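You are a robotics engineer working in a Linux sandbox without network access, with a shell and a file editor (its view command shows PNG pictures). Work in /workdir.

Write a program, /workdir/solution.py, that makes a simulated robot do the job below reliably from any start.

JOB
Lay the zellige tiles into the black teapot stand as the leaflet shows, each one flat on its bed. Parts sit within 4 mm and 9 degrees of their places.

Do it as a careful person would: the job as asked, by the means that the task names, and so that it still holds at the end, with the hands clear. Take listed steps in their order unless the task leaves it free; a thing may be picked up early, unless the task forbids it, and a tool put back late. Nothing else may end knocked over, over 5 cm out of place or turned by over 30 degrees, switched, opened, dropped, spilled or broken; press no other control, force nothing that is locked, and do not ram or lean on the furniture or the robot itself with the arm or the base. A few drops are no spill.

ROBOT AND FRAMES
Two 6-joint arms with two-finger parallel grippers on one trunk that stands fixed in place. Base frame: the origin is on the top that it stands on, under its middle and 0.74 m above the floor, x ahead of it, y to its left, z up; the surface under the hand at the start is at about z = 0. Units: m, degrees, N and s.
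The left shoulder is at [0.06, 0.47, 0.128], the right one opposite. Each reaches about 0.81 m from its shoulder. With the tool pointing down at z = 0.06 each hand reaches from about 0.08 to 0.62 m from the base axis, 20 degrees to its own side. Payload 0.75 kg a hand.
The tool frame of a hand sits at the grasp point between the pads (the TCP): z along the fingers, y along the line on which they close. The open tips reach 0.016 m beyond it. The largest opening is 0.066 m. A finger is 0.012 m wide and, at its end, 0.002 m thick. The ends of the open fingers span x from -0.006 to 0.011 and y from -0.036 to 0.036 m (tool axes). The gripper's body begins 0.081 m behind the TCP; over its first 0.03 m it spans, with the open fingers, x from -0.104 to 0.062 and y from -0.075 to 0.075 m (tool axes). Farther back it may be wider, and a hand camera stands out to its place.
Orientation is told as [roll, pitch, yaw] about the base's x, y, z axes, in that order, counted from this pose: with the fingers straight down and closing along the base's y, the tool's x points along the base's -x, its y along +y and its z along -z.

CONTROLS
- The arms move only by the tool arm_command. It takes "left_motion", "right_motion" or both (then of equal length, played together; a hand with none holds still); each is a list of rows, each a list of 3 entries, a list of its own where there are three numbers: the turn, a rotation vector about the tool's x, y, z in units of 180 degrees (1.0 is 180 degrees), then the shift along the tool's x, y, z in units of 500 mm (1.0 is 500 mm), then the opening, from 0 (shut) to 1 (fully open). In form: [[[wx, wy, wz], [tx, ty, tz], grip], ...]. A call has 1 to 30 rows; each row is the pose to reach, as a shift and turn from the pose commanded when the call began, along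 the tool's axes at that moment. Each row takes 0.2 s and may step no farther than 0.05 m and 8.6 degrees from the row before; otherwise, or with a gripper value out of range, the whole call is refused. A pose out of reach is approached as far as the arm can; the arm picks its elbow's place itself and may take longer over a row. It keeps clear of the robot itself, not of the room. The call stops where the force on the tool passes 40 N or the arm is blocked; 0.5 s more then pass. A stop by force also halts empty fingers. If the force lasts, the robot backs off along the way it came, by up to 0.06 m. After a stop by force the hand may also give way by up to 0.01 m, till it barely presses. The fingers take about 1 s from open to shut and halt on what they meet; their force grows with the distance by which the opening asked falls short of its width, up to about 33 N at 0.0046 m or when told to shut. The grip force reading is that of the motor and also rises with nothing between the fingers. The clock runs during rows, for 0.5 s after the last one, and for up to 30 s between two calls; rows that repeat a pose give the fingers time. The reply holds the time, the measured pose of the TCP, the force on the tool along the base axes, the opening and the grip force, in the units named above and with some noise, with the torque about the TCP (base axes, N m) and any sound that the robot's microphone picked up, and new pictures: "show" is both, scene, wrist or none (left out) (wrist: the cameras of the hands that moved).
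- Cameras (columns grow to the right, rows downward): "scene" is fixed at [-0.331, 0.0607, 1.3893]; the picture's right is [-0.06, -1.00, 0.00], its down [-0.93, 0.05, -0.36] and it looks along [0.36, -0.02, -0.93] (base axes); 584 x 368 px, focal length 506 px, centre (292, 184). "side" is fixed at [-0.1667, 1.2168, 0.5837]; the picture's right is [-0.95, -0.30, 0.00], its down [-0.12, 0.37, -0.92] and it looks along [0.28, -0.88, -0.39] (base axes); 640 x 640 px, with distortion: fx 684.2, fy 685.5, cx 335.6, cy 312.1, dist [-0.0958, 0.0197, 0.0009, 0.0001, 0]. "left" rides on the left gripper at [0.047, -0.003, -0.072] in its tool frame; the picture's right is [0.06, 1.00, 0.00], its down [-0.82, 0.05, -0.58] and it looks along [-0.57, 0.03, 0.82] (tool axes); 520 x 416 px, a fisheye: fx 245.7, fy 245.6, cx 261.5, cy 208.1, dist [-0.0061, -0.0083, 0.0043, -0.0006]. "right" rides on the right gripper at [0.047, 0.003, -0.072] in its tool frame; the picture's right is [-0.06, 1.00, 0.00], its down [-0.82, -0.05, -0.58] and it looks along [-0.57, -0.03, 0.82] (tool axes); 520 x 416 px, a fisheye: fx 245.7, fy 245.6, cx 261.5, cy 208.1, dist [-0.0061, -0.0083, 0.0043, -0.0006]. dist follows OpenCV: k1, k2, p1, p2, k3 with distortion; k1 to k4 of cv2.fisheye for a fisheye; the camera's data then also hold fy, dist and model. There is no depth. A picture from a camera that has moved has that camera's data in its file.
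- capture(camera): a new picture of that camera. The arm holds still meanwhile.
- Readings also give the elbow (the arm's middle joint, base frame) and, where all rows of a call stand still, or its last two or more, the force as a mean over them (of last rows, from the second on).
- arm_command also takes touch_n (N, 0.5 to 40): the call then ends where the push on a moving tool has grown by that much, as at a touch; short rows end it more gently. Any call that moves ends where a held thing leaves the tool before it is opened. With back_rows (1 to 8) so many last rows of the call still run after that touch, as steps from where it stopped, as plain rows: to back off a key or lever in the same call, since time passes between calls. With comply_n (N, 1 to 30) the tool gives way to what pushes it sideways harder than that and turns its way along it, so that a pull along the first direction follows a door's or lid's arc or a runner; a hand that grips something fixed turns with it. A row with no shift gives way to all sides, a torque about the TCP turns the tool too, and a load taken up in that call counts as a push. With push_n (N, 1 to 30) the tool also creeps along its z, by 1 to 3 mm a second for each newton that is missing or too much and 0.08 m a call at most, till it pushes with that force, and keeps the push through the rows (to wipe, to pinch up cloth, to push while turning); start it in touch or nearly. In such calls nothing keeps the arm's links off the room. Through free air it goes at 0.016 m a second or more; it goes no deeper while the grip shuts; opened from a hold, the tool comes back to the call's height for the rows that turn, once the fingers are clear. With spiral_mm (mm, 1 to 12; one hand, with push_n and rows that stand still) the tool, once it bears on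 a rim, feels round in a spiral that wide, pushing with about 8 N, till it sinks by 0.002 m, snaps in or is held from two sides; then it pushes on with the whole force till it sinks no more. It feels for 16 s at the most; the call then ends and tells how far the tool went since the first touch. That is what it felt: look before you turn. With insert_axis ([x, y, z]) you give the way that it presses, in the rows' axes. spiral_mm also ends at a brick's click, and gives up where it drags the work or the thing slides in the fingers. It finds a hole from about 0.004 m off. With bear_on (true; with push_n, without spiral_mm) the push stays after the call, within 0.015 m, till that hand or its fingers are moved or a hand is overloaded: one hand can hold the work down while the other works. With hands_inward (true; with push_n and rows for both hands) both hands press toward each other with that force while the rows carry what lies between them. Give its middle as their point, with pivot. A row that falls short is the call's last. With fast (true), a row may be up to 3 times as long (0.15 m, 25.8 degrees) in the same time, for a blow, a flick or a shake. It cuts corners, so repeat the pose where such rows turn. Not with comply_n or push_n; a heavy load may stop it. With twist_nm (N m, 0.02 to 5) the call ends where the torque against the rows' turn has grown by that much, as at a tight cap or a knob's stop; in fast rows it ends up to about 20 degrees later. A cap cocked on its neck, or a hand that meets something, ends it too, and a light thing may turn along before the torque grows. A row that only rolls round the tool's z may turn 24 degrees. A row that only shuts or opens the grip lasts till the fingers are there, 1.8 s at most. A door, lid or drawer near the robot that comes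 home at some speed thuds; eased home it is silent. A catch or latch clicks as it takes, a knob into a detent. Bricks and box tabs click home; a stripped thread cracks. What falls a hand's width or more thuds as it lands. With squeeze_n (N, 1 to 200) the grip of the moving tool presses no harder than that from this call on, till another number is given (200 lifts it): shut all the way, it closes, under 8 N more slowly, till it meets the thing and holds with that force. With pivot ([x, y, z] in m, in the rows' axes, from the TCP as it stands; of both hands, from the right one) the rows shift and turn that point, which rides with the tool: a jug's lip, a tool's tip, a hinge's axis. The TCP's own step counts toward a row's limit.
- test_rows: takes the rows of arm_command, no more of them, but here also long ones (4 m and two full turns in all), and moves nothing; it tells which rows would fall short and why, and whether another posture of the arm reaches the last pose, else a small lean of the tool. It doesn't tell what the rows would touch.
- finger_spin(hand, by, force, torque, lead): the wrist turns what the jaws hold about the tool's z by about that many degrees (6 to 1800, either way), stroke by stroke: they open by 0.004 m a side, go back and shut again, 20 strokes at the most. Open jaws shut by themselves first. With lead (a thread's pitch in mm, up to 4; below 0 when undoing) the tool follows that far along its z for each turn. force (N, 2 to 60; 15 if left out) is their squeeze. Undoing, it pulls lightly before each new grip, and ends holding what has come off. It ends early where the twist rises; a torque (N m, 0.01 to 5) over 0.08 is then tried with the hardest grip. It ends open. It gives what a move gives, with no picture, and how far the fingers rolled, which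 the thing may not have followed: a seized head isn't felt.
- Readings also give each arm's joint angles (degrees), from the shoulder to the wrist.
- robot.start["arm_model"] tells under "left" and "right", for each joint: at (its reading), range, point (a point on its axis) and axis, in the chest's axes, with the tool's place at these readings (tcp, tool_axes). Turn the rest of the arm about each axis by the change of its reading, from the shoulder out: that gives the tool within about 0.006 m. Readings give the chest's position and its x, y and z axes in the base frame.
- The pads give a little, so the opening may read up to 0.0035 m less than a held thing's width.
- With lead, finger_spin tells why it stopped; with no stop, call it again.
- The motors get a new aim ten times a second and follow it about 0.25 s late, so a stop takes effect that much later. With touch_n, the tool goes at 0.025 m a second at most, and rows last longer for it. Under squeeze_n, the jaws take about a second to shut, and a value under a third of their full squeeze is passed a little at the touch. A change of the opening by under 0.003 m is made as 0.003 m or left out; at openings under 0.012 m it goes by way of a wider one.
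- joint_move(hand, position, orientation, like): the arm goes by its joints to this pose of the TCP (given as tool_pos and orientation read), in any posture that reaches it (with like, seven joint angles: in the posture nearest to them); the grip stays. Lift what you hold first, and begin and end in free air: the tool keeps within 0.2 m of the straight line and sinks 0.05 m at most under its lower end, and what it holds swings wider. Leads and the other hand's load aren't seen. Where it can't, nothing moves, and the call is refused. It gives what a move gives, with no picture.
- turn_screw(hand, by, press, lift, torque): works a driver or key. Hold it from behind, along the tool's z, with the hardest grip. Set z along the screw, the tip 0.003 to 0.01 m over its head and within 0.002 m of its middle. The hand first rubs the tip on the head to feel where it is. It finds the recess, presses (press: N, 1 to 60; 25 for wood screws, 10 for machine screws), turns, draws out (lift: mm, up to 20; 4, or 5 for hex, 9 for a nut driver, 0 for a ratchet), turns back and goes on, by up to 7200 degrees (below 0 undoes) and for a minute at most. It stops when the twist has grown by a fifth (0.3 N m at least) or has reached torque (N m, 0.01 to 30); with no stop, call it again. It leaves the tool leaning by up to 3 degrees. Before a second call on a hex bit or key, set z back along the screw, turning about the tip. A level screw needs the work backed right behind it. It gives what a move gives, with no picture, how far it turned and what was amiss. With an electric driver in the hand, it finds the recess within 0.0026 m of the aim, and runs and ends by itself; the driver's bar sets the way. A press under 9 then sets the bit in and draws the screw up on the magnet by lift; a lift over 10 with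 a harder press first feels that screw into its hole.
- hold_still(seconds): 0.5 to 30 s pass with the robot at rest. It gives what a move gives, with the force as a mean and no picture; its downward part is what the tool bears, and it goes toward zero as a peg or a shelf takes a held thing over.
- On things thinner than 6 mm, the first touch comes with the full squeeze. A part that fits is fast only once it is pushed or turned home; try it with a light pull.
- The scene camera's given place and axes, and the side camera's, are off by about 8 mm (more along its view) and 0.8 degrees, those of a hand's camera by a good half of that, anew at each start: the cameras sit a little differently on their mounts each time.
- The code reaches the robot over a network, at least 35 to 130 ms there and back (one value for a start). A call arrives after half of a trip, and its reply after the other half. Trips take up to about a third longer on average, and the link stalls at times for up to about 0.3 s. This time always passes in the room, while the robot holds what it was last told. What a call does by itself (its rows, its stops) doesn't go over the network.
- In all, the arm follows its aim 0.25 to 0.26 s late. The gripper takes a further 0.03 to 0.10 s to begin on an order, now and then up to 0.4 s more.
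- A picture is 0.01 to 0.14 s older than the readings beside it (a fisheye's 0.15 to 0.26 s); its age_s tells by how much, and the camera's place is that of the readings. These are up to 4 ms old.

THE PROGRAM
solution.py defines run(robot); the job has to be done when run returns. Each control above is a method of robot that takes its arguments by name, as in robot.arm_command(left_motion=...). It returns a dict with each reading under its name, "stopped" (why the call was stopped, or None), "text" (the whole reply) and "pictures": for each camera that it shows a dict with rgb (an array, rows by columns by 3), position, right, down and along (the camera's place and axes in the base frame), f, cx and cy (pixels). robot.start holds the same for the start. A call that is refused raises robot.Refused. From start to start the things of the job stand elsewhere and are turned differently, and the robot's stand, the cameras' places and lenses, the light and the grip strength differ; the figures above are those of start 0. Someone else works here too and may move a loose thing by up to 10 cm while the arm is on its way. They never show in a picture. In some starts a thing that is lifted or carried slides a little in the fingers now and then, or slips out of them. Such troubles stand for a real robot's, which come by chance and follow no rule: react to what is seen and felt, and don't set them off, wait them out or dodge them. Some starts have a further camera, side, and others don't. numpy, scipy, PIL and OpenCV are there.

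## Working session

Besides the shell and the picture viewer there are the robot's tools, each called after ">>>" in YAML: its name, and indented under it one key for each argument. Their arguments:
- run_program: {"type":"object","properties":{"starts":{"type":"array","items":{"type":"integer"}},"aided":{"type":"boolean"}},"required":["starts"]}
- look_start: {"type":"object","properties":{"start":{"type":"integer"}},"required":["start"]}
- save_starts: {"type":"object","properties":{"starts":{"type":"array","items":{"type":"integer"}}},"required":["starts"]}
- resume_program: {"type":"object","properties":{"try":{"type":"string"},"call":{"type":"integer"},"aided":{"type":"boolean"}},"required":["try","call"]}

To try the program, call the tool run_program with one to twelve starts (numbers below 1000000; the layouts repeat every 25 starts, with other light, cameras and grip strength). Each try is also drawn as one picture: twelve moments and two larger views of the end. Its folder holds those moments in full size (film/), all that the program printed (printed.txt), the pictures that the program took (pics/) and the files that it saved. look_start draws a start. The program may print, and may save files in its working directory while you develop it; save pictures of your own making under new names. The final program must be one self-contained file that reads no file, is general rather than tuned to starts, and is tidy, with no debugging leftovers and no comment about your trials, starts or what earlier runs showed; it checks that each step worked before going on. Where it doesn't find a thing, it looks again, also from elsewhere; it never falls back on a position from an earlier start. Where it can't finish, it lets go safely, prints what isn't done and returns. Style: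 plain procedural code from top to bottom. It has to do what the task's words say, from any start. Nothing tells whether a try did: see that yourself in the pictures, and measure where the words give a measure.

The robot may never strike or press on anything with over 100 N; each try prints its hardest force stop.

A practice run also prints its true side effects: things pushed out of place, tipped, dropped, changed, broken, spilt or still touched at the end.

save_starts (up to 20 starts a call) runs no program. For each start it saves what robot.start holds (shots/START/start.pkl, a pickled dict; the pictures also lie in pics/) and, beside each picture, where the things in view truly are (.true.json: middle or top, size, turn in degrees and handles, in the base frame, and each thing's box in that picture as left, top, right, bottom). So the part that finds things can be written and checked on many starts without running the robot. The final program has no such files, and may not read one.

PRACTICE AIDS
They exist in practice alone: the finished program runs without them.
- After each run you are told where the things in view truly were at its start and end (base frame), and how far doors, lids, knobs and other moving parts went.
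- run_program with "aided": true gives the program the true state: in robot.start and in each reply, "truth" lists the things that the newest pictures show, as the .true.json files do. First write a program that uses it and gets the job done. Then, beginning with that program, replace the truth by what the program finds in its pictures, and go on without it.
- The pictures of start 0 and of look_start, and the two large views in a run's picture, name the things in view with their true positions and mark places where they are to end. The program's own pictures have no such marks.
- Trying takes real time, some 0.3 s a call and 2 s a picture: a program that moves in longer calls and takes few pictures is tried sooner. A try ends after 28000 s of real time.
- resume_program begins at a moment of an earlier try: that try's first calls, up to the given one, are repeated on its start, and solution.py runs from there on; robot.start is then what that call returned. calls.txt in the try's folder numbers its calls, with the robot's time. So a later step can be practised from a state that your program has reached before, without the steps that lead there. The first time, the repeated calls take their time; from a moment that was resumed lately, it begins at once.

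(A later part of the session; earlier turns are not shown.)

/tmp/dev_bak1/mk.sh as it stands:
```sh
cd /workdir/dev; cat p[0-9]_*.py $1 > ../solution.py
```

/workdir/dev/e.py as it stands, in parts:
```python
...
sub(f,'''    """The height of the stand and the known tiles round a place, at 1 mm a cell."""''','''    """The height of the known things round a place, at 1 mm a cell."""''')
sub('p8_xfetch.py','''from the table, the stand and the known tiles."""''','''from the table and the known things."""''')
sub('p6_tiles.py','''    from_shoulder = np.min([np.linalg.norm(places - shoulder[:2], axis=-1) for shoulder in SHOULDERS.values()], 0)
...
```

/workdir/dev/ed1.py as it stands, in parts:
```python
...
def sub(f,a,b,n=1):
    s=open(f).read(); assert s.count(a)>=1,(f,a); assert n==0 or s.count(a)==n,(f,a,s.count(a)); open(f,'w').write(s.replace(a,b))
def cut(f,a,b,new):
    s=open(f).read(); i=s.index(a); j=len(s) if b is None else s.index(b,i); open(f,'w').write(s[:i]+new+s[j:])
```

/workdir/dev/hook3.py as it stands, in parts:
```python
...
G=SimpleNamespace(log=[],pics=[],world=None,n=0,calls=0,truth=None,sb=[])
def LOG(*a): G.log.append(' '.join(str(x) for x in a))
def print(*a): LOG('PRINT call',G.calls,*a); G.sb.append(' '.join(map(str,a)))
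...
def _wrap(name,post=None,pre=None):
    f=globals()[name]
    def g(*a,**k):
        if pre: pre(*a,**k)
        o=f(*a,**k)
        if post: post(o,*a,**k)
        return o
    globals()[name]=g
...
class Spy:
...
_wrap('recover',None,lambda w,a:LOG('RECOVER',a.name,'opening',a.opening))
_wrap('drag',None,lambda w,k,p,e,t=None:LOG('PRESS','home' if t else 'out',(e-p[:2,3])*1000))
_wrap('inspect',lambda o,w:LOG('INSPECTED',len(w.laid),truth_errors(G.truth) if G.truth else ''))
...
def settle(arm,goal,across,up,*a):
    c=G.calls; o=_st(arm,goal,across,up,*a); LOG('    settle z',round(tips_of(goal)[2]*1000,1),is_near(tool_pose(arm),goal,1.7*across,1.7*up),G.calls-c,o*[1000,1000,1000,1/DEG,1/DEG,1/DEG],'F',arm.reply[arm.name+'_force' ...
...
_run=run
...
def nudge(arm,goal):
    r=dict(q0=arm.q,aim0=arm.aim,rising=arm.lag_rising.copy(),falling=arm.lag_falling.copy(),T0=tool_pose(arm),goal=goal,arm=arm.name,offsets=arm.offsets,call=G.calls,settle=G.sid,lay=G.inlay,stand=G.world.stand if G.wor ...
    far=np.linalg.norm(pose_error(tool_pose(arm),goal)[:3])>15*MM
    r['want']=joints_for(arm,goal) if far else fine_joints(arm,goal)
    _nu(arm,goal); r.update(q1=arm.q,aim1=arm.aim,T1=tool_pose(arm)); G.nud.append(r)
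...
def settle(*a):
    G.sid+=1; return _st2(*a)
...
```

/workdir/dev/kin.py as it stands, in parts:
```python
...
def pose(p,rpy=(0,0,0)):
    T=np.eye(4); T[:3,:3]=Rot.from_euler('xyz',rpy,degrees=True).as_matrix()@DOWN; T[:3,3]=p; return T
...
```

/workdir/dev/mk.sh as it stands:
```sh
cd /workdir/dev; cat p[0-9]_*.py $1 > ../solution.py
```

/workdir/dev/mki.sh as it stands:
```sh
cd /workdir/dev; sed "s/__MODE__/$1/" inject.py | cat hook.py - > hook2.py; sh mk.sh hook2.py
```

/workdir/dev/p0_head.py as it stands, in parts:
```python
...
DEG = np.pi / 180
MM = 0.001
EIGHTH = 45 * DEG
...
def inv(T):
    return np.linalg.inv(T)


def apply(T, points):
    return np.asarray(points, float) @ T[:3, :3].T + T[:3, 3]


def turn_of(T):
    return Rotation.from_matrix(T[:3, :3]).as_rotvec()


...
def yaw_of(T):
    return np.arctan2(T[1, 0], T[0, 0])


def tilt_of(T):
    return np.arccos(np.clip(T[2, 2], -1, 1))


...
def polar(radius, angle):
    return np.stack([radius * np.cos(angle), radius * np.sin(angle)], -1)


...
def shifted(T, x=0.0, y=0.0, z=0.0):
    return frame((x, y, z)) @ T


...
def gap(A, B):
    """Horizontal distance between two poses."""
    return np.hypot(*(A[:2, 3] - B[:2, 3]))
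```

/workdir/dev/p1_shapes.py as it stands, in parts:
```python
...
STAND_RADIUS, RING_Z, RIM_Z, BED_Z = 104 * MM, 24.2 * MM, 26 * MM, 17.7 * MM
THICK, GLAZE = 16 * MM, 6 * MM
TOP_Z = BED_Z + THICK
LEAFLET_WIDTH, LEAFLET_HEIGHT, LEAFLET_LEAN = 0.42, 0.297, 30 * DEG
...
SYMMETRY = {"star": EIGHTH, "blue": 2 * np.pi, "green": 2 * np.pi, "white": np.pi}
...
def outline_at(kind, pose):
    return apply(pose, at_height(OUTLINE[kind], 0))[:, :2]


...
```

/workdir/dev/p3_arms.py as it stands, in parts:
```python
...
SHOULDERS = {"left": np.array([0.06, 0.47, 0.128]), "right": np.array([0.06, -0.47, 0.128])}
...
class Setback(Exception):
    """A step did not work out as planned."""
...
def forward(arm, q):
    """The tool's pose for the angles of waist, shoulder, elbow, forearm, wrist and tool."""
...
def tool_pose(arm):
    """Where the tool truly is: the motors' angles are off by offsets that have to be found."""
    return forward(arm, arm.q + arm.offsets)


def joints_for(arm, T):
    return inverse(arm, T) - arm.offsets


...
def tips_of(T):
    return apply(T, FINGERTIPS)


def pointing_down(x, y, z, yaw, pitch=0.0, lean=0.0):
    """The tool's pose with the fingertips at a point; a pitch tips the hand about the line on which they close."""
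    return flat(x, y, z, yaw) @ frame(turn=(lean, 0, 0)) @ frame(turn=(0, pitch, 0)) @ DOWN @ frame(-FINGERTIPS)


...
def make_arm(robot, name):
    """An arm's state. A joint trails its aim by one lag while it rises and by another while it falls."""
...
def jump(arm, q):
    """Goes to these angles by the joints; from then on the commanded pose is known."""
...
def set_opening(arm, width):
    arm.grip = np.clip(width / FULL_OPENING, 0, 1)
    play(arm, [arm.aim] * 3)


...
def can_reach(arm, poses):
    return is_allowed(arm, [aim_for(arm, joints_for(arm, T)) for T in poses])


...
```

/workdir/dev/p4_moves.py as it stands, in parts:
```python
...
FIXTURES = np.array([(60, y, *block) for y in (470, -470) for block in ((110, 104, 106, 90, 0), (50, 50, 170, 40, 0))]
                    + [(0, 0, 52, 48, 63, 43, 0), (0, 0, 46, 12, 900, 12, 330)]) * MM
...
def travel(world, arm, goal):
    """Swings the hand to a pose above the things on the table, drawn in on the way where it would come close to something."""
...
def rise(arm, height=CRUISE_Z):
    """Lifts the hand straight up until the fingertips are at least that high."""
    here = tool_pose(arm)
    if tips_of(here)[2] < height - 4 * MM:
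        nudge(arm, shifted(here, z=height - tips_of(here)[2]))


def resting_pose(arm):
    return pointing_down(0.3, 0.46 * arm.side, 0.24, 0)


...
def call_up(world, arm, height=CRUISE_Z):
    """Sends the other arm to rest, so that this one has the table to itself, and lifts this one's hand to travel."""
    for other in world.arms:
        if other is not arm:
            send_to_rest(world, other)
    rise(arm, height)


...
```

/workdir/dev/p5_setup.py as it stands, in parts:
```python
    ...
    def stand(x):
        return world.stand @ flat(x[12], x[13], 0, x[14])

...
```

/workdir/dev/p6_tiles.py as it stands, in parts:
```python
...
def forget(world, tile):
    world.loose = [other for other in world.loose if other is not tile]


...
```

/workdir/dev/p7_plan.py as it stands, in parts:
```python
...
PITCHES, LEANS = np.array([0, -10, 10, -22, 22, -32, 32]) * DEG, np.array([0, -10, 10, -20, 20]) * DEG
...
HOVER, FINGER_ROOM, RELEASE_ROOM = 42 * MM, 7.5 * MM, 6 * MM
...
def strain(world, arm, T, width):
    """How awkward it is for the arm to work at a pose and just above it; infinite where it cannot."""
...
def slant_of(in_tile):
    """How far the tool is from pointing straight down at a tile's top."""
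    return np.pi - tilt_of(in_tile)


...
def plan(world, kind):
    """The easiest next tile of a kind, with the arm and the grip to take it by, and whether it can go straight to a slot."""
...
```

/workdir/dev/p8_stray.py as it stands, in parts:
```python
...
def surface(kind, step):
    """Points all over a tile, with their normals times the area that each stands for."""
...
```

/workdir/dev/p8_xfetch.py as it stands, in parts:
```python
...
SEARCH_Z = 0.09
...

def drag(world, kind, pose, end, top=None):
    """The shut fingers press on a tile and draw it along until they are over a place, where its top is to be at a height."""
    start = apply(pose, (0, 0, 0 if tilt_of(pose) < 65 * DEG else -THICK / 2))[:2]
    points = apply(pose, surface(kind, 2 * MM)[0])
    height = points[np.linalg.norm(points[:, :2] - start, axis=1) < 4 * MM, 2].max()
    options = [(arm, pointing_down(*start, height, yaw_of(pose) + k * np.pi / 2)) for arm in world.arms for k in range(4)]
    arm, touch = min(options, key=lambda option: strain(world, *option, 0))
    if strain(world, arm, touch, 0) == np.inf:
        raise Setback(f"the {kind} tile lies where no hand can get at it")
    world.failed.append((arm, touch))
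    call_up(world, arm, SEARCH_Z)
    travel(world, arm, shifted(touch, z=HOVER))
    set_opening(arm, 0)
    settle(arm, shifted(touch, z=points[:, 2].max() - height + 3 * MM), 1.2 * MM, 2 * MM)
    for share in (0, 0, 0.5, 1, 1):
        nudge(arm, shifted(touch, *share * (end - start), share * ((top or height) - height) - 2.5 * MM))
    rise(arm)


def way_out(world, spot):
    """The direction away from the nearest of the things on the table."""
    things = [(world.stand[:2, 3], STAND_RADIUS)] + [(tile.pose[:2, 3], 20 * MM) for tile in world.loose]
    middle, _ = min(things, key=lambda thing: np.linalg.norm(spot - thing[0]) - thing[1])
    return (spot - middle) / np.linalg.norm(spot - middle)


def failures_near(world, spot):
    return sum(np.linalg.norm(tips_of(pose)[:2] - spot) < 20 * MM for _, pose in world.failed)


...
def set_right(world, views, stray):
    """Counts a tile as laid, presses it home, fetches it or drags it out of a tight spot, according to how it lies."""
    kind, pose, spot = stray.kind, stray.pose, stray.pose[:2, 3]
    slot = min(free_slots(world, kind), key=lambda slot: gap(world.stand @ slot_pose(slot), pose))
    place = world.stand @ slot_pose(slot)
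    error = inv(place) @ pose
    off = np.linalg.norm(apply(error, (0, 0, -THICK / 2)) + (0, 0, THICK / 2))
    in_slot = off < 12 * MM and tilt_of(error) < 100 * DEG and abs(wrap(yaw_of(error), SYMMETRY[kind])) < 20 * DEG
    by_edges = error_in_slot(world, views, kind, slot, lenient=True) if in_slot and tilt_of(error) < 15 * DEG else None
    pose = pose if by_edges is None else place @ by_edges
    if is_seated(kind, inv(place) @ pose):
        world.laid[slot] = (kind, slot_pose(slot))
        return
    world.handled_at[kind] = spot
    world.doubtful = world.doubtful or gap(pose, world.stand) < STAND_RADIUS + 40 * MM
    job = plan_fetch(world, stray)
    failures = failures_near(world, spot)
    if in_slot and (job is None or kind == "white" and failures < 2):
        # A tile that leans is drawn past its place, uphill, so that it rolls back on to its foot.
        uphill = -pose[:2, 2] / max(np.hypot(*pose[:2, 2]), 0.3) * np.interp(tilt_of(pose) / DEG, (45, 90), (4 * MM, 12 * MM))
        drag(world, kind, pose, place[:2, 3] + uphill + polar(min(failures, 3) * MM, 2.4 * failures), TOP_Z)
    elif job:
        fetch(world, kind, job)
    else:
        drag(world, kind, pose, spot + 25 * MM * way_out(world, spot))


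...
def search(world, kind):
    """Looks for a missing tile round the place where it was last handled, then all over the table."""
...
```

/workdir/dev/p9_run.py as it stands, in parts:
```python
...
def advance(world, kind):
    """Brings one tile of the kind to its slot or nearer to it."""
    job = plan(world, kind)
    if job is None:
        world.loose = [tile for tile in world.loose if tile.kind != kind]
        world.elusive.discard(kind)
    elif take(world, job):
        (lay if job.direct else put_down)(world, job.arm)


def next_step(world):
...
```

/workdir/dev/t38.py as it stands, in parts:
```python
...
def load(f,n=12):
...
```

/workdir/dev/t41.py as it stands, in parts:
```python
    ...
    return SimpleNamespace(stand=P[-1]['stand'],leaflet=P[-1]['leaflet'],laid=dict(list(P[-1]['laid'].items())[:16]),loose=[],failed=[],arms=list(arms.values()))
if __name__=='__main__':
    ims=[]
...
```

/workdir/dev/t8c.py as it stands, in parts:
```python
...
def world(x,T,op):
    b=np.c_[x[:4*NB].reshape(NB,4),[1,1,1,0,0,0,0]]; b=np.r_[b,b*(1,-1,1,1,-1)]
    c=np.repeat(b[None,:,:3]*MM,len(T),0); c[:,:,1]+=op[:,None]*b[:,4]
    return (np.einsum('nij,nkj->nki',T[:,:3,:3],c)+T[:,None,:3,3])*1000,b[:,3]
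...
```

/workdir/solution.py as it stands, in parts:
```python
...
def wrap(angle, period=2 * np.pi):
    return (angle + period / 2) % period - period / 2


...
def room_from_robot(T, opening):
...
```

```bash
cd /workdir/dev; cat x1.py | head -60; python - <<'E'
import pickle
g=pickle.load(open('../runs/017_start19/guard.pkl','rb')); print(type(g),len(g)); print(str(g[0] if isinstance(g,list) else list(g.items())[:1])[:700])
E
ls ../runs/*/guard*.pkl; grep -l guard *.py
```

```text
import re,builtins
def run(robot):
    arms=[make_arm(robot,n) for n in SHOULDERS]; arm=arms[1]
    jump(arms[0],joints_for(arms[0],resting_pose(arms[0])))
    out=[]
    def probe(yaw,pitch,lean,start,end,z=0.0135):
        # how far along the way from start to end the tips may go
        try: T=pointing_down(*start,z+.02,yaw*DEG,pitch*DEG,lean*DEG); 
        except Exception: return
        poses=[pointing_down(*p,z,yaw*DEG,pitch*DEG,lean*DEG) for p in np.linspace(start,end,30)]
        r=robot.test_rows(**as_rows(arm,[joints_for(arm,T) for T in poses]))
        k=[v for key,v in r.items() if 'fall short' in key]
        n=int(re.search(r'row (\d+)',k[0]).group(1))-1 if k else 30
        p=np.linspace(start,end,30)[max(n-1,0)]
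        return n,p,room_from_robot(poses[max(n-1,0)],0),(k[0][-90:] if k and 'body' not in k[0] else '')
    arm.grip=0
    for yaw,pitch,lean in [(90,0,0),(90,-20,0),(90,-40,0),(-90,0,0),(-90,20,0),(-90,32,0),(0,0,0),(0,0,20),(0,0,35),(180,0,-20),(180,0,-35),(60,-40,0),(120,-40,0)]:
        try: jump(arm,joints_for(arm,pointing_down(-.02,-.19,.06,yaw*DEG,pitch*DEG,lean*DEG)))
        except robot.Refused as e: print(yaw,pitch,lean,'refused',str(e)[:80]); continue
        set_opening(arm,0)
        line=[]
        for x in(-.11,-.08,-.05,-.025,0,.03):
            n,p,room,why=probe(yaw,pitch,lean,(x,-.125),(x,-.038))
            line.append(f'{p[1]*1000:.0f}({room*1000:.0f}){"!" if n==0 else ""}{why[:30]}')
        print(yaw,pitch,lean,' '.join(line))
<class 'list'> 891
('base', 1.0327922357962211, -0.2529613087338931, np.float64(0.0), np.float64(-0.0), np.float64(0.004), np.float64(0.56), array([0.206, 0.202, 0.198, 0.194, 0.19 , 0.186, 0.182, 0.178, 0.174,
       0.17 , 0.166, 0.162, 0.158, 0.154, 0.15 , 0.146, 0.142, 0.138,
       0.134, 0.13 , 0.126, 0.122, 0.118, 0.114, 0.11 , 0.106, 0.102,
       0.098, 0.094, 0.09 ]), array([[[-0.96817553,  0.25027212,  0.        ,  0.16880254],
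        [ 0.25027212,  0.96817553,  0.        , -0.29393938],
        [ 0.        ,  0.        , -1.        ,  0.0199    ],
        [ 0.        ,  0.        ,  0.        ,  1.        ]],

       [[-0.96817553,  0.25027212,  0.        ,  0.16675285],
        [ 0.25027212,  0.9
../runs/017_start19/guard.pkl
e10.py
t8.py
t8b.py
t8c.py
```

```bash
cd /workdir/dev; cat e10.py | cut -c1-220 | tail -40; echo ------; cat t8c.py | cut -c1-220
```

```text
import re,pickle
def run(robot):
    a=make_arm(robot,'right'); S=a.shoulder[:2]; rng=np.random.default_rng(0); R=[]
    def probe(poses,grip):
        rows=[inv(forward(a,a.aim))@T for T in poses]
        return robot.test_rows(right_motion=[[(turn_of(T)/np.pi).tolist(),(T[:3,3]/.5).tolist(),grip] for T in rows])
    for k in range(110):
        name='base' if k<80 else 'mast'
        c,az=(S,rng.uniform(-30,110)*DEG) if name=='base' else (np.zeros(2),rng.uniform(-120,0)*DEG)
        yaw=az+rng.uniform(-160,160)*DEG; grip=rng.choice([.53,.56,.9,1.]); q=joints_for(a,pointing_down(*(c+polar(.24,az)),.1,yaw))
        if abs(q[5])>155*DEG: continue
        a.grip=grip; jump(a,q)
        if abs(a.opening-grip*.066)>.003: set_opening(a,grip*.066)
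        for j in range(9):
            t=rng.uniform(0,36)*DEG*(j>0); d=az-yaw+rng.normal()*40*DEG; pitch,lean=t*np.cos(d),np.clip(-t*np.sin(d),-20*DEG,20*DEG); z=rng.choice([.004,.004,.05])
            rs=np.linspace(.206,.09,30)-(.04 if name=='mast' else 0)
            P=[pointing_down(*(c+polar(x,az)),z,yaw,pitch,lean) for x in rs]
            r=probe(P,float(grip)); key=[k for k in r if 'fall short' in k]
            t=str(r[key[0]]) if key else ''; n=int(re.search(r'\d+',t).group()) if key else 31
            R.append((name,az,yaw,pitch,lean,z,grip,rs,np.array(P),n,t))
    pickle.dump(R,open('guard.pkl','wb'))
------
from dl import *
from collections import Counter
R=pickle.load(open('../runs/017_start19/guard.pkl','rb'))
def data(name,S):
    B=[r for r in R if r[0]==name and ('body' in r[10] or r[9]==31)]
    P=np.array([r[8] for r in B]); P[:,:,:3,3]-=S; N=np.array([r[9] for r in B]); op=np.array([r[6]*.033 for r in B])
    i=np.arange(len(B)); k=np.clip(N-1,0,29); T=P[i,k].copy(); mid=(N>1)&(N<31); T[mid,:3,3]=(P[i,k][mid,:3,3]+P[i,k-1][mid,:3,3])/2
    return B,T,op,N,mid
Bd,Md=data('base',np.array([.06,-.47,0])),data('mast',np.zeros(3))
NB=7
def world(x,T,op):
    b=np.c_[x[:4*NB].reshape(NB,4),[1,1,1,0,0,0,0]]; b=np.r_[b,b*(1,-1,1,1,-1)]
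    c=np.repeat(b[None,:,:3]*MM,len(T),0); c[:,:,1]+=op[:,None]*b[:,4]
    return (np.einsum('nij,nkj->nki',T[:,:3,:3],c)+T[:,None,:3,3])*1000,b[:,3]
def box(w,front,half,top,rc):
    a=np.stack([w[...,0]-front+rc,np.abs(w[...,1])-half+rc],-1); h=np.linalg.norm(np.maximum(a,0),axis=-1)-rc; v=w[...,2]-top
    return np.hypot(np.maximum(h,0),np.maximum(v,0))+np.minimum(np.maximum(h,v),0)
def clr(x,D,mast):
    w,rad=world(x,D[1],D[2]); y=x[4*NB:]
    if mast:
        ws=w.copy(); ws[...,0]+=.33*w[...,2]
        d=np.array([box(w,*y[8:12]),box(ws,y[12],y[13],900,y[13])])
    else: d=np.array([box(w,*y[0:4]),box(w,*y[4:8])])
    E=d.min(0)-rad; return E.min(1),E.argmin(1)%NB,d[:,np.arange(len(E)),E.argmin(1)].argmin(0)
x0=np.array([3,2,8,8, 2,6,-18,14, -5,10,-45,20, 0,50,-95,28, 47,0,-90,25, -85,10,-115,38,  0,0,-200,45,  105,105,90,70, 50,50,170,40,  60,55,110,40, 45,28.])
lo=np.full(len(x0),-np.inf); lo[3:4*NB:4]=6
def one(x,D,m):
    c=clr(x,D,m)[0]; N=D[3]; return np.where(N==31,np.minimum(c,0),np.where(N==1,np.maximum(c,0),c))
sig=np.r_[np.full(4*NB,3.),np.full(14,10.)]
res=lambda x:np.r_[one(x,Bd,0),one(x,Md,1),(x-x0)/sig]
rng=np.random.default_rng(0)
f=min((least_squares(res,np.maximum(x0+rng.normal(size=len(x0))*4*(j>0),lo+1),bounds=(lo,np.inf),loss='soft_l1',f_scale=3) for j in range(6)),key=lambda f:f.cost)
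print(f.x[:4*NB].reshape(-1,4).round(),f.x[4*NB:].round())
for D,m in ((Bd,0),(Md,1)):
    print(np.percentile(one(f.x,D,m),[0,1,5,25,50,75,95,99,100])); c,w,cyl=clr(f.x,D,m); print(Counter(zip(w[D[4]].tolist(),cyl[D[4]].tolist())))
```

```bash
cd /workdir/dev; cat > x2.py <<'E'

import re,pickle
def run(robot):
    arms=[make_arm(robot,n) for n in SHOULDERS]; rng=np.random.default_rng(int(abs(robot.start['left_tool_pos'][0])*1e4)); R=[]
    for a in arms: jump(a,joints_for(a,resting_pose(a)))
    for a in arms:
        S=a.shoulder[:2]
        def probe(poses,grip):
            rows=[inv(forward(a,a.aim))@T for T in poses]
            return robot.test_rows(**{a.name+'_motion':[[(turn_of(T)/np.pi).tolist(),(T[:3,3]/.5).tolist(),grip] for T in rows]})
        for k in range(40):
            az=rng.uniform(-30,110)*DEG*-a.side
            yaw=az+rng.uniform(-165,165)*DEG; grip=float(rng.choice([0,.45,.53,.53,.56,1.])); q=joints_for(a,pointing_down(*(S+polar(.24,az)),.1,yaw))
            if abs(q[5])>160*DEG: continue
            a.grip=grip
            try:
                jump(a,q)
                if abs(a.opening-grip*.066)>.003: set_opening(a,grip*.066)
            except Exception as e: print(e); continue
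            for j in range(12):
                t=rng.uniform(5,42)*DEG*(j>0); d=az-yaw+rng.normal()*45*DEG; pitch,lean=t*np.cos(d),np.clip(-t*np.sin(d),-35*DEG,35*DEG); z=rng.choice([.008,.008,.03,.055,.055,.085])
                rs=np.linspace(.186,.07,30)
                P=[pointing_down(*(S+polar(x,az)),z,yaw,pitch,lean) for x in rs]
                r=probe(P,grip); key=[k for k in r if 'fall short' in k]
                t=str(r[key[0]]) if key else ''; n=int(re.search(r'\d+',t).group()) if key else 31
                R.append((a.name,az,yaw,pitch,lean,z,grip,rs,np.array(P),n,t))
        jump(a,joints_for(a,resting_pose(a)))
    pickle.dump(R,open('guard.pkl','wb'))
E
sh mk.sh x2.py
```

```text
(no output)
```

>>> run_program:
  starts: [12]
  aided: true

```text
start 12: the program ran to its end; ended at 350 s after 1087 calls; force stops 0; side effects: none; picture: runs/044_start12/film.png
truly, at the start (base frame, m): teapot stand middle [0.312, 0.075, 0.013], turned -86.0 degrees; star tile middle [0.156, -0.103, 0.008], turned 27.0 degrees; petal tile middle [0.346, 0.284, 0.008], turned 179.0 degrees; diamond tile middle [0.181, 0.446, 0.008], turned -49.0 degrees; diamond tile middle [0.509, 0.353, 0.008], turned 170.0 degrees; petal tile middle [0.443, 0.564, 0.008], turned 88.0 degrees; diamond tile middle [0.349, -0.093, 0.008], turned -68.0 degrees; diamond tile middle [0.517, -0.2, 0.008], turned -155.0 degrees; diamond tile middle [0.417, 0.322, 0.008], turned 6.0 degrees; petal tile middle [0.09, -0.258, 0.008], turned -113.0 degrees; diamond tile middle [0.308, 0.603, 0.008], turned 75.0 degrees; petal tile middle [0.291, 0.366, 0.008], turned -116.0 degrees; diamond tile middle [0.509, -0.256, 0.008], turned 165.0 degrees; diamond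 tile middle [0.12, 0.088, 0.008], turned -164.0 degrees; petal tile middle [0.239, -0.339, 0.008], turned 130.0 degrees; petal tile middle [0.318, -0.456, 0.008], turned 36.0 degrees
truly, at the end (base frame, m): teapot stand middle [0.312, 0.075, 0.013], turned -86.0 degrees; star tile middle [0.156, -0.103, 0.008], turned 27.0 degrees; petal tile middle [0.346, 0.284, 0.008], turned 179.0 degrees; diamond tile middle [0.181, 0.446, 0.008], turned -49.0 degrees; diamond tile middle [0.509, 0.353, 0.008], turned 170.0 degrees; petal tile middle [0.443, 0.564, 0.008], turned 88.0 degrees; diamond tile middle [0.349, -0.093, 0.008], turned -68.0 degrees; diamond tile middle [0.517, -0.2, 0.008], turned -155.0 degrees; diamond tile middle [0.417, 0.322, 0.008], turned 6.0 degrees; petal tile middle [0.09, -0.258, 0.008], turned -113.0 degrees; diamond tile middle [0.308, 0.603, 0.008], turned 75.0 degrees; petal tile middle [0.291, 0.366, 0.008], turned -116.0 degrees; diamond tile middle [0.509, -0.256, 0.008], turned 165.0 degrees; diamond tile middle [0.12, 0.088, 0.008], turned -164.0 degrees; petal tile middle [0.239, -0.339, 0.008], turned 130.0 degrees; petal tile middle [0.318, -0.456, 0.008], turned 36.0 degrees
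```

```bash
cd /workdir/dev; sh mk.sh; cat > g1.py <<'E'
import sys,pickle,re; sys.path.insert(0,'/workdir')
from solution import *
from collections import Counter
np.set_printoptions(precision=1,suppress=True,linewidth=200)
R=pickle.load(open('../runs/044_start12/guard.pkl','rb'))
if __name__=='__main__':
    print(len(R),Counter(re.sub(r'[\d.]+','#',r[10][r[10].find('('):].split(';')[0]) for r in R).most_common(6))
    print([r[10] for r in R if 'it d' in r[10]][:1])
    B=[r for r in R if 'body' in r[10] and r[9]>1]
    E=np.array([(np.mean([room_from_robot(r[8][k],r[6]*.066) for k in (r[9]-1,r[9]-2)])*1000,r[5]*1000,r[6],np.hypot(r[3],r[4])/DEG,wrap(r[2]-r[1])/DEG,r[7][r[9]-2]*1000,r[1]/DEG*-np.sign(SHOULDERS[r[0]][1])) for r in B])
    P=[0,5,25,50,75,95,100]
    for z in (8,30,55,85):
        m=abs(E[:,1]-z)<1; print('z',z,m.sum(),np.percentile(E[m,0],P),'r',np.percentile(E[m,5],P))
    for lo,hi in ((0,10),(10,25),(25,45)):
        m=(E[:,3]>=lo)&(E[:,3]<hi); print('tilt',lo,m.sum(),np.percentile(E[m,0],P),'r',np.percentile(E[m,5],P))
    for g in (0,.45,.53,1):
        m=abs(E[:,2]-g)<.04; print('grip',g,m.sum(),np.percentile(E[m,0],P),'r',np.percentile(E[m,5],P))
    for y in range(0,180,30):
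        m=(abs(E[:,4])>=y)&(abs(E[:,4])<y+30); print('yaw',y,m.sum(),np.percentile(E[m,0],P),'r',np.percentile(E[m,5],P))
    for y in range(-30,110,20):
        m=(E[:,6]>=y)&(E[:,6]<y+20); print('az',y,m.sum(),np.percentile(E[m,0],P) if m.any() else '')
E
python g1.py
```

```text
948 [("(row #: the arm would meet the robot's body", 937), ('(row #: joint # at its end (# is at the shoulder)', 11)]
[]
z 8 326 [-13.   -6.3  -0.9   1.9   4.1   7.6  11.6] r [102. 114. 126. 138. 150. 166. 182.]
z 30 153 [-13.5  -5.9  -1.5   1.6   5.3   9.5  13.3] r [106. 114. 126. 134. 146. 162. 182.]
z 55 301 [-12.2  -7.8  -2.9   0.2   3.3   8.7  16.4] r [106. 118. 122. 130. 138. 154. 174.]
z 85 155 [-20.5 -11.1  -7.8  -5.2  -0.2   7.4  11.9] r [ 90.  94. 102. 114. 126. 138. 150.]
tilt 0 218 [-11.9 -10.8  -2.4   1.6   4.2   8.   11.6] r [ 98.  113.4 130.  142.  154.  166.  182. ]
tilt 10 323 [-13.5  -8.7  -3.4   0.2   3.3   7.6  13.3] r [ 90. 106. 122. 134. 142. 158. 182.]
tilt 25 394 [-20.5  -8.2  -2.8   0.6   3.7   9.3  16.4] r [ 90. 102. 118. 126. 134. 154. 178.]
grip 0 177 [-13.5 -10.9  -4.2  -0.8   2.9   7.4  10.8] r [102. 106. 114. 118. 126. 142. 154.]
grip 0.45 142 [-11.3  -9.5  -3.6   1.    4.    7.9  13.3] r [ 98.  102.2 126.  134.  142.  158.  170. ]
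grip 0.53 330 [-13.2  -9.2  -2.3   1.4   4.5   8.8  16.4] r [ 94. 106. 126. 134. 145. 162. 182.]
grip 1 286 [-20.5  -8.1  -2.9   0.3   3.1   8.6  12.7] r [ 90.  98. 126. 138. 150. 166. 182.]
yaw 0 168 [-20.5  -5.3   0.1   2.9   5.7  11.5  16.4] r [ 98. 106. 118. 122. 130. 142. 182.]
yaw 30 215 [-12.2  -8.9  -3.1   0.9   4.7   8.8  13.3] r [ 94. 102. 126. 134. 142. 162. 182.]
yaw 60 192 [-11.9  -9.5  -3.6   0.6   3.6   7.6  11.8] r [ 94.  108.2 118.  132.  142.  158.  174. ]
yaw 90 178 [-13.2  -7.1  -2.9  -0.2   2.1   4.6   8. ] r [ 90.  101.4 130.  138.  153.  162.6 182. ]
yaw 120 126 [-13.3 -10.3  -3.8   0.1   2.2   5.4   8.7] r [ 90. 102. 127. 138. 146. 158. 178.]
yaw 150 56 [-13.5 -11.1  -6.   -1.9   1.    4.5   7.6] r [106. 106. 122. 126. 135. 154. 166.]
az -30 130 [-10.4  -6.9  -2.8   0.3   3.3   7.8  11.6]
az -10 142 [-11.4  -9.7  -4.9  -1.2   1.8   7.3  11.4]
az 10 156 [-20.5  -8.3  -1.5   1.8   4.1   8.9  13.3]
az 30 132 [-13.2  -7.6  -2.6   0.5   2.8   8.8  13.3]
az 50 60 [-11.9  -8.8  -4.3  -0.4   2.9   7.8  11.9]
az 70 187 [-13.5 -11.   -6.   -0.5   2.9   8.4  16.4]
az 90 128 [-13.   -6.    0.7   3.3   5.9   9.2  11.8]
```

```bash
cd /workdir/dev; grep -ln "def drag\|def advance\|def set_right" p*_*.py; python - <<'E'
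from ed1 import *
f='p8_xfetch.py'
cut(f,'def drag(','def failures_near','''def upper_middle(pose):
    return apply(pose, (0, 0, 0 if tilt_of(pose) < 65 * DEG else -THICK / 2))[:2]


def drag(world, kind, pose, start, end, top=None):
    """The shut fingers press on a tile at one place and draw it along to another, where its top is to be at a height."""
    points = apply(pose, surface(kind, 2 * MM)[0])
    height = points[np.linalg.norm(points[:, :2] - start, axis=1) < 4 * MM, 2].max()
    touches = [pointing_down(*start, height + 5 * MM * abs(np.sin(pitch)), yaw_of(pose) + k * EIGHTH, pitch)
               for k in range(8) for pitch in PITCHES[:5]]
    options = [(strain(world, arm, T, 0) + 8 * slant_of(T), arm, T) for arm in world.arms for T in touches]
    for _, arm, touch in sorted((option for option in options if option[0] < np.inf), key=lambda option: option[0])[:15]:
        call_up(world, arm, SEARCH_Z)
        set_opening(arm, 0)
        with contextlib.suppress(NoWay):
            travel(world, arm, shifted(touch, z=HOVER))
            if can_reach(arm, [shifted(touch, z=20 * MM), shifted(touch, z=-3 * MM)]):
                break
    else:
        raise Setback(f"the {kind} tile lies where no hand can get at it")
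    world.failed.append((arm, touch))
    settle(arm, shifted(touch, z=points[:, 2].max() - height + 3 * MM), 1.2 * MM, 2 * MM)
    for share in (0, 0, 0.5, 1, 1):
        nudge(arm, shifted(touch, *share * (end - start), share * ((top or height) - height) - 2.5 * MM))
    rise(arm)


def drag_clear(world, kind, pose):
    """Draws a tile that no grip gets at away from the stand, the other tiles, the leaflet and the robot's feet."""
    spot, start = pose[:2, 3], upper_middle(pose)
    drums = np.array([(*world.stand[:2, 3], STAND_RADIUS)] + [(*tile.pose[:2, 3], 20 * MM) for tile in world.loose]
                     + [(x, y, half_width + 30 * MM) for x, y, _, half_width in FIXTURES[:, :4]]
                     + [(*apply(world.leaflet, (0, y, 0))[:2], 30 * MM) for y in np.linspace(-0.5, 0.5, 15) * LEAFLET_WIDTH])
    step = max(polar(30 * MM, np.arange(24) * 15 * DEG),
               key=lambda step: np.min(np.linalg.norm(spot + step - drums[:, :2], axis=1) - drums[:, 2]))
    if tilt_of(pose) < 10 * DEG:
        # A flat tile is taken by the part that lies most in the open.
        start = (start + max(outline_at(kind, pose), key=lambda corner: corner @ step)) / 2
    world.handled_at[kind] = spot + step
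    drag(world, kind, pose, start, start + step)


''')
sub(f,'drag(world, kind, pose, place[:2, 3] + uphill + polar(min(failures, 3) * MM, 2.4 * failures), TOP_Z)','drag(world, kind, pose, upper_middle(pose), place[:2, 3] + uphill + polar(min(failures, 3) * MM, 2.4 * failures), TOP_Z)')
sub(f,'drag(world, kind, pose, spot + 25 * MM * way_out(world, spot))','drag_clear(world, kind, pose)')
sub('p9_run.py','''    job = plan(world, kind)
    if job is None:
        world.loose = [tile for tile in world.loose if tile.kind != kind]
        world.elusive.discard(kind)
    elif take''','''    job = plan(world, kind)
    tile = job.tile if job else next((tile for tile in world.loose if tile.kind == kind), None)
    if tile is None:
        world.elusive.discard(kind)
    elif job is None or failures_near(world, tile.pose[:2, 3]) >= 3:
        forget(world, tile)
        drag_clear(world, kind, tile.pose)
    elif take''')
for h in ('hook.py','hook2.py','hook3.py','hook4.py'):
    sub(h,"lambda w,k,p,e,t=None:LOG('PRESS','home' if t else 'out',(e-p[:2,3])*1000)","lambda w,k,p,s,e,t=None:LOG('PRESS','home' if t else 'out',(s-p[:2,3])*1000,(e-s)*1000)")
E
cp hook.py hook5.py; cat >> hook5.py <<'E'

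class Done(BaseException): pass
_wrap('nudge',lambda o,arm,g:LOG('     nudge tips',tips_of(tool_pose(arm))*1000,'goal',tips_of(g)*1000,'slant',round(slant_of(g)/DEG),'F',arm.reply[arm.name+'_force']))
def advance(world,kind):
    def r(t): return min(np.linalg.norm(t.pose[:2,3]-S[:2]) for S in SHOULDERS.values())
    for t in sorted(world.loose,key=r)[:3]:
        r0=r(t); forget(world,t)
        try:
            drag_clear(world,t.kind,t.pose); search(world,t.kind)
            n=min(world.loose,key=lambda o:gap(o.pose,t.pose))
            builtins.print(t.kind,f'r {r0*1000:.0f} -> {r(n)*1000:.0f} moved {gap(n.pose,t.pose)*1000:.0f} turned {wrap(yaw_of(n.pose)-yaw_of(t.pose),SYMMETRY[t.kind])/DEG:.0f}')
        except Setback as e: builtins.print(t.kind,r0,e)
    raise Done
def run(robot):
    try: _run(Spy(robot))
    except Done: pass
    finally: open('log.txt','w').write('\n'.join(G.log)+'\n')
E
sh mk.sh; python lint.py 130; sh mk.sh hook5.py
```

```text
p8_xfetch.py
p9_run.py
UNUSED run
1817 lines
```

>>> run_program:
  starts: [362,338,370]
  aided: true

```text
start 362: the program ran to its end; ended at 188 s after 116 calls; force stops 1, the hardest at 42 N; side effects: none; picture: runs/045_start362/film.png
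truly, at the start (base frame, m): teapot stand middle [0.312, 0.076, 0.013], turned -86.0 degrees; star tile middle [0.156, -0.103, 0.008], turned 27.0 degrees; petal tile middle [0.346, 0.284, 0.008], turned 179.0 degrees; diamond tile middle [0.181, 0.446, 0.008], turned -49.0 degrees; diamond tile middle [0.509, 0.353, 0.008], turned 170.0 degrees; petal tile middle [0.442, 0.564, 0.008], turned 88.0 degrees; diamond tile middle [0.349, -0.093, 0.008], turned -68.0 degrees; diamond tile middle [0.517, -0.199, 0.008], turned -155.0 degrees; diamond tile middle [0.417, 0.323, 0.008], turned 6.0 degrees; petal tile middle [0.09, -0.258, 0.008], turned -113.0 degrees; diamond tile middle [0.308, 0.603, 0.008], turned 75.0 degrees; petal tile middle [0.291, 0.367, 0.008], turned -116.0 degrees; diamond tile middle [0.509, -0.256, 0.008], turned 165.0 degrees; diamond tile middle [0.12, 0.088, 0.008], turned -164.0 degrees; petal tile middle [0.239, -0.339, 0.008], turned 130.0 degrees; petal tile middle [0.318, -0.456, 0.008], turned 36.0 degrees
truly, at the end (base frame, m): teapot stand middle [0.312, 0.076, 0.013], turned -86.0 degrees; star tile middle [0.156, -0.103, 0.008], turned 27.0 degrees; petal tile middle [0.346, 0.284, 0.008], turned 179.0 degrees; diamond tile middle [0.182, 0.446, 0.008], turned -49.0 degrees; diamond tile middle [0.509, 0.353, 0.008], turned 170.0 degrees; petal tile middle [0.442, 0.564, 0.008], turned 88.0 degrees; diamond tile middle [0.349, -0.093, 0.008], turned -68.0 degrees; diamond tile middle [0.517, -0.199, 0.008], turned -155.0 degrees; diamond tile middle [0.417, 0.323, 0.008], turned 6.0 degrees; petal tile middle [0.099, -0.228, 0.008], turned -112.0 degrees; diamond tile middle [0.308, 0.603, 0.008], turned 75.0 degrees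; petal tile middle [0.291, 0.367, 0.008], turned -116.0 degrees; diamond tile middle [0.509, -0.256, 0.008], turned 165.0 degrees; diamond tile middle [0.12, 0.088, 0.008], turned -164.0 degrees; petal tile middle [0.261, -0.317, 0.008], turned 131.0 degrees; petal tile middle [0.318, -0.456, 0.008], turned 36.0 degrees
white 0.11967305728275195 the left arm did not get there: stopped in row 7 (left hand): the force on the tool passed its limit at 42 N (the readings are from after the stop); the commanded pose is now the measured one
green r 216 -> 243 moved 27 turned 179
green r 223 -> 222 moved 1 turned 0

start 338: the program ran to its end; ended at 323 s after 196 calls; force stops 0; side effects: zl diamond1 is still touched; picture: runs/045_start338/film.png
truly, at the start (base frame, m): teapot stand middle [0.333, -0.002, 0.013], turned -73.0 degrees; star tile middle [0.142, 0.1, 0.008], turned 68.0 degrees; petal tile middle [0.247, 0.256, 0.008], turned -106.0 degrees; diamond tile middle [0.152, 0.306, 0.008], turned 28.0 degrees; diamond tile middle [0.324, 0.256, 0.008], turned 13.0 degrees; petal tile middle [0.076, 0.18, 0.008], turned -164.0 degrees; diamond tile middle [0.358, -0.35, 0.008], turned -107.0 degrees; diamond tile middle [0.079, -0.345, 0.008], turned 152.0 degrees; diamond tile middle [0.466, 0.225, 0.008], turned 27.0 degrees; petal tile middle [0.13, -0.003, 0.008], turned 107.0 degrees; diamond tile middle [0.184, 0.212, 0.008], turned 165.0 degrees; petal tile middle [0.548, 0.407, 0.008], turned 126.0 degrees; diamond tile middle [0.319, -0.184, 0.008], turned -174.0 degrees; diamond tile middle [0.194, -0.322, 0.008], turned -115.0 degrees; petal tile middle [0.3, -0.322, 0.008], turned -28.0 degrees; petal tile middle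 [0.226, -0.198, 0.008], turned -79.0 degrees
truly, at the end (base frame, m): teapot stand middle [0.333, -0.002, 0.013], turned -73.0 degrees; star tile middle [0.142, 0.1, 0.008], turned 68.0 degrees; petal tile middle [0.247, 0.256, 0.008], turned -106.0 degrees; diamond tile middle [0.345, 0.361, 0.061], turned -18.0 degrees; diamond tile middle [0.324, 0.256, 0.008], turned 13.0 degrees; petal tile middle [0.076, 0.18, 0.008], turned -164.0 degrees; diamond tile middle [0.358, -0.35, 0.008], turned -107.0 degrees; diamond tile middle [0.079, -0.337, 0.01], turned 176.0 degrees; diamond tile middle [0.466, 0.225, 0.008], turned 27.0 degrees; petal tile middle [0.13, -0.003, 0.008], turned 107.0 degrees; diamond tile middle [0.184, 0.212, 0.008], turned 165.0 degrees; petal tile middle [0.548, 0.407, 0.008], turned 126.0 degrees; diamond tile middle [0.319, -0.184, 0.008], turned -174.0 degrees; diamond tile middle [0.194, -0.322, 0.008], turned -115.0 degrees; petal tile middle [0.3, -0.322, 0.008], turned -28.0 degrees; petal tile middle [0.226, -0.198, 0.008], turned -79.0 degrees
white r 128 -> 141 moved 13 turned 7
green r 168 -> 186 moved 242 turned 147
white 0.18560322779696298 the left arm has no clear way

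start 370: the program ran to its end; ended at 281 s after 170 calls; force stops 2, the hardest at 46 N; side effects: none; picture: runs/045_start370/film.png
truly, at the start (base frame, m): teapot stand middle [0.226, -0.092, 0.013], turned -89.0 degrees; star tile middle [0.34, -0.257, 0.008], turned 158.0 degrees; petal tile middle [0.291, 0.229, 0.008], turned -112.0 degrees; diamond tile middle [0.241, 0.117, 0.008], turned -92.0 degrees; diamond tile middle [0.136, 0.364, 0.008], turned -20.0 degrees; petal tile middle [0.313, 0.093, 0.008], turned -100.0 degrees; diamond tile middle [0.46, -0.278, 0.008], turned -81.0 degrees; diamond tile middle [0.29, -0.416, 0.008], turned -108.0 degrees; diamond tile middle [0.411, 0.385, 0.008], turned -45.0 degrees; petal tile middle [0.401, -0.447, 0.008], turned -39.0 degrees; diamond tile middle [0.15, 0.05, 0.008], turned -150.0 degrees; petal tile middle [0.199, 0.222, 0.008], turned -148.0 degrees; diamond tile middle [0.397, -0.126, 0.008], turned -32.0 degrees; diamond tile middle [0.286, -0.358, 0.008], turned 8.0 degrees; petal tile middle [0.124, -0.353, 0.008], turned 60.0 degrees; petal tile middle [0.33, -0.491, 0.008], turned 152.0 degrees
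truly, at the end (base frame, m): teapot stand middle [0.226, -0.092, 0.013], turned -89.0 degrees; star tile middle [0.34, -0.257, 0.008], turned 158.0 degrees; petal tile middle [0.291, 0.229, 0.008], turned -112.0 degrees; diamond tile middle [0.241, 0.117, 0.008], turned -92.0 degrees; diamond tile middle [0.137, 0.362, 0.008], turned -20.0 degrees; petal tile middle [0.313, 0.093, 0.008], turned -100.0 degrees; diamond tile middle [0.46, -0.278, 0.008], turned -81.0 degrees; diamond tile middle [0.265, -0.44, 0.008], turned -108.0 degrees; diamond tile middle [0.411, 0.385, 0.008], turned -45.0 degrees; petal tile middle [0.401, -0.447, 0.008], turned -39.0 degrees; diamond tile middle [0.15, 0.05, 0.008], turned -150.0 degrees; petal tile middle [0.199, 0.222, 0.008], turned -148.0 degrees; diamond tile middle [0.397, -0.126, 0.008], turned -32.0 degrees; diamond tile middle [0.286, -0.358, 0.008], turned 8.0 degrees; petal tile middle [0.125, -0.35, 0.008], turned 59.0 degrees; petal tile middle [0.33, -0.491, 0.008], turned 152.0 degrees
white 0.12785081374794707 the left arm did not get there: stopped in row 3 (left hand): the force on the tool passed its limit at 43 N (the readings are from after the stop); the commanded pose is now the measured one
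green 0.13895338154849227 the right arm did not get there: stopped in row 4 (right hand): the force on the tool passed its limit at 46 N (the readings are from after the stop); the commanded pose is now the measured one
white r 248 -> 217 moved 35 turned -1
```

```bash
cd /workdir/runs; for s in 362 370 338; do echo == $s; sed -n '/^PRESS/,$p' 045_start$s/log.txt | grep -E "PRESS|nudge|STOP|settle|NOTE" | cut -c1-150 | head -$([ $s = 338 ] && echo 24 || echo 17); done
```

```text
== 362
PRESS out [ 8.3 -9.8] [29.  -7.8]
     nudge tips [186.4 433.7  20.2] goal [185.2 434.6  19.8] slant 10 F [0.5, -1.6, 2.0]
     nudge tips [184.3 434.3  20.4] goal [185.2 434.6  19.8] slant 10 F [0.5, -1.4, 0.8]
    settle z 19.8 True 2 [ 0.9  0.3 -0.6  0.2 -0.1  0.3] F [0.5, -1.4, 0.8]
     nudge tips [188.3 434.7  17.5] goal [185.2 434.6  14.3] slant 10 F [-1.3, -0.6, 17.4]
     nudge tips [188.3 434.5  17.4] goal [185.2 434.6  14.3] slant 10 F [3.0, 0.0, 20.6]
  STOP call 81 stopped in row 7 (left hand): the force on the tool passed its limit at 42 N (the readings are from after the stop); the commanded pose
PRESS out [ 3.9 10.4] [ 7.8 29. ]
     nudge tips [189.6 434.3  57.4] goal [190.8 434.6  58. ] slant 11 F [-0.1, 1.5, -3.7]
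     nudge tips [  96.8 -244.7   18.4] goal [  95.9 -245.5   19.1] slant 0 F [0.5, 0.1, 2.7]
    settle z 19.1 True 1 [-0.9 -0.8  0.7 -0.2  0.3  0.4] F [0.5, 0.1, 2.7]
     nudge tips [  95.6 -244.7   16.6] goal [  95.9 -245.5   13.6] slant 0 F [2.2, -2.5, 13.7]
     nudge tips [  95.6 -244.5   16.3] goal [  95.9 -245.5   13.6] slant 0 F [0.4, -3.6, 17.7]
     nudge tips [  98.  -230.7   16.2] goal [  99.8 -231.    13.6] slant 0 F [-2.9, -12.9, 23.9]
     nudge tips [ 103.  -214.3   16.1] goal [ 103.7 -216.5   13.6] slant 0 F [-5.4, -11.5, 25.4]
     nudge tips [ 103.6 -213.8   16.3] goal [ 103.7 -216.5   13.6] slant 0 F [-5.5, -6.4, 18.2]
     nudge tips [ 106.7 -217.4   58.1] goal [ 103.6 -213.8   58. ] slant 0 F [-1.1, 0.7, -4.1]
== 370
PRESS out [12.1 -4.4] [ 15. -26.]
     nudge tips [147.9 361.7  17. ] goal [147.4 362.4  19. ] slant 0 F [2.4, 0.2, 3.1]
    settle z 19.0 True 1 [-0.5  0.6  2.   0.7  0.7 -0. ] F [2.4, 0.2, 3.1]
     nudge tips [148.1 361.3  16.4] goal [147.4 362.4  13.5] slant 0 F [-3.9, 7.8, 23.0]
     nudge tips [148.5 360.5  16.5] goal [147.4 362.4  13.5] slant 0 F [-1.7, 4.3, 25.1]
  STOP call 80 stopped in row 3 (left hand): the force on the tool passed its limit at 43 N (the readings are from after the stop); the commanded pose
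PRESS out [5.3 9.8] [15. 26.]
     nudge tips [148.  360.4  56.5] goal [149.4 359.2  58. ] slant 1 F [0.5, 2.0, -4.4]
  NOTE call 87 right hand would fall short row 2 (row 2: the arm would meet the robot's body; short by 0.013 m and 0.0 degrees; no clear posture reach
     nudge tips [ 138.1 -341.9   91.4] goal [ 138.9 -341.6   90. ] slant 1 F [-0.5, -0.3, -4.5]
  NOTE call 92 right hand would fall short row 2 (row 2: the arm would meet the robot's body; short by 0.013 m and 0.0 degrees; no clear posture reach
     nudge tips [ 137.6 -343.7   90.7] goal [ 138.6 -342.6   90. ] slant 0 F [1.3, -0.4, -2.5]
     nudge tips [ 139.1 -342.9   19.5] goal [ 138.1 -341.9   19.1] slant 0 F [1.8, 0.2, 3.4]
     nudge tips [ 138.3 -342.8   19.1] goal [ 138.1 -341.9   19.1] slant 0 F [1.8, 1.7, 1.0]
    settle z 19.1 True 2 [-0.2  1.   0.  -0.2  0.2 -0.3] F [1.8, 1.7, 1.0]
     nudge tips [ 137.5 -341.5   17. ] goal [ 138.1 -341.9   13.6] slant 0 F [-4.3, -5.9, 21.5]
     nudge tips [ 138.  -340.3   17. ] goal [ 138.1 -341.9   13.6] slant 0 F [-4.0, -7.3, 32.3]
== 338
PRESS out [-11.4   6. ] [ 0. 30.]
  NOTE call 80 right hand would fall short row 2 (row 2: the arm would meet the robot's body; short by 0.015 m and 0.0 degrees; no clear posture reach
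     nudge tips [  61.3 -339.9   88.6] goal [  62.1 -337.6   90. ] slant 1 F [-1.5, 0.1, -3.2]
     nudge tips [  61.  -335.9   21.1] goal [  60.9 -336.5   19.8] slant 10 F [0.2, 0.1, 2.8]
    settle z 19.8 True 1 [-0.1 -0.6 -1.4  0.   0.2  0.2] F [0.2, 0.1, 2.8]
     nudge tips [  61.  -334.2   16.2] goal [  60.9 -336.5   14.3] slant 10 F [0.8, 0.4, 12.9]
     nudge tips [  61.  -334.3   16.1] goal [  60.9 -336.5   14.3] slant 10 F [-1.7, 1.9, 16.3]
     nudge tips [  61.2 -318.9   12. ] goal [  60.9 -321.5   14.3] slant 10 F [-1.0, -4.0, 0.2]
     nudge tips [  60.4 -305.2   13.8] goal [  60.9 -306.5   14.3] slant 10 F [0.4, -4.4, -1.2]
     nudge tips [  61.3 -306.    15.4] goal [  60.9 -306.5   14.3] slant 10 F [1.1, -4.2, 0.1]
     nudge tips [  61.2 -307.5   57.4] goal [  61.3 -306.    58. ] slant 11 F [0.1, -0.4, -4.5]
     nudge tips [  60.9 -308.8   89.5] goal [  61.2 -307.5   90. ] slant 11 F [0.8, 0.7, -3.9]
PRESS out [9.1 5. ] [26. 15.]
     nudge tips [224.1 542.1  20.2] goal [223.7 541.5  18.7] slant 0 F [0.6, 0.1, 2.9]
    settle z 18.7 True 1 [-0.4 -0.6 -1.5 -0.1  0.3 -0.4] F [0.6, 0.1, 2.9]
     nudge tips [224.1 541.8  16.4] goal [223.7 541.5  13.2] slant 0 F [-7.6, -1.8, 22.1]
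     nudge tips [225.  542.   16.2] goal [223.7 541.5  13.2] slant 0 F [-9.1, -2.2, 27.1]
     nudge tips [240.6 549.4  11.6] goal [236.7 549.   13.2] slant 0 F [-3.7, -2.9, 0.8]
     nudge tips [249.2 557.1  13. ] goal [249.7 556.5  13.2] slant 0 F [-2.6, -3.4, 0.3]
     nudge tips [249.5 557.1  13.3] goal [249.7 556.5  13.2] slant 0 F [-3.5, -1.8, 0.3]
     nudge tips [249.3 556.3  58.7] goal [249.5 557.1  58. ] slant 0 F [0.3, -0.5, -3.6]
     nudge tips [249.3 555.7  90.4] goal [249.3 556.3  90. ] slant 0 F [0.4, 0.0, -3.6]
     nudge tips [227.6 534.7  30.4] goal [226.4 535.4  31.1] slant 20 F [-0.3, -0.5, 2.7]
    settle z 31.1 True 1 [-1.2  0.7  0.7  0.2  0.3  0.6] F [-0.3, -0.5, 2.7]
```

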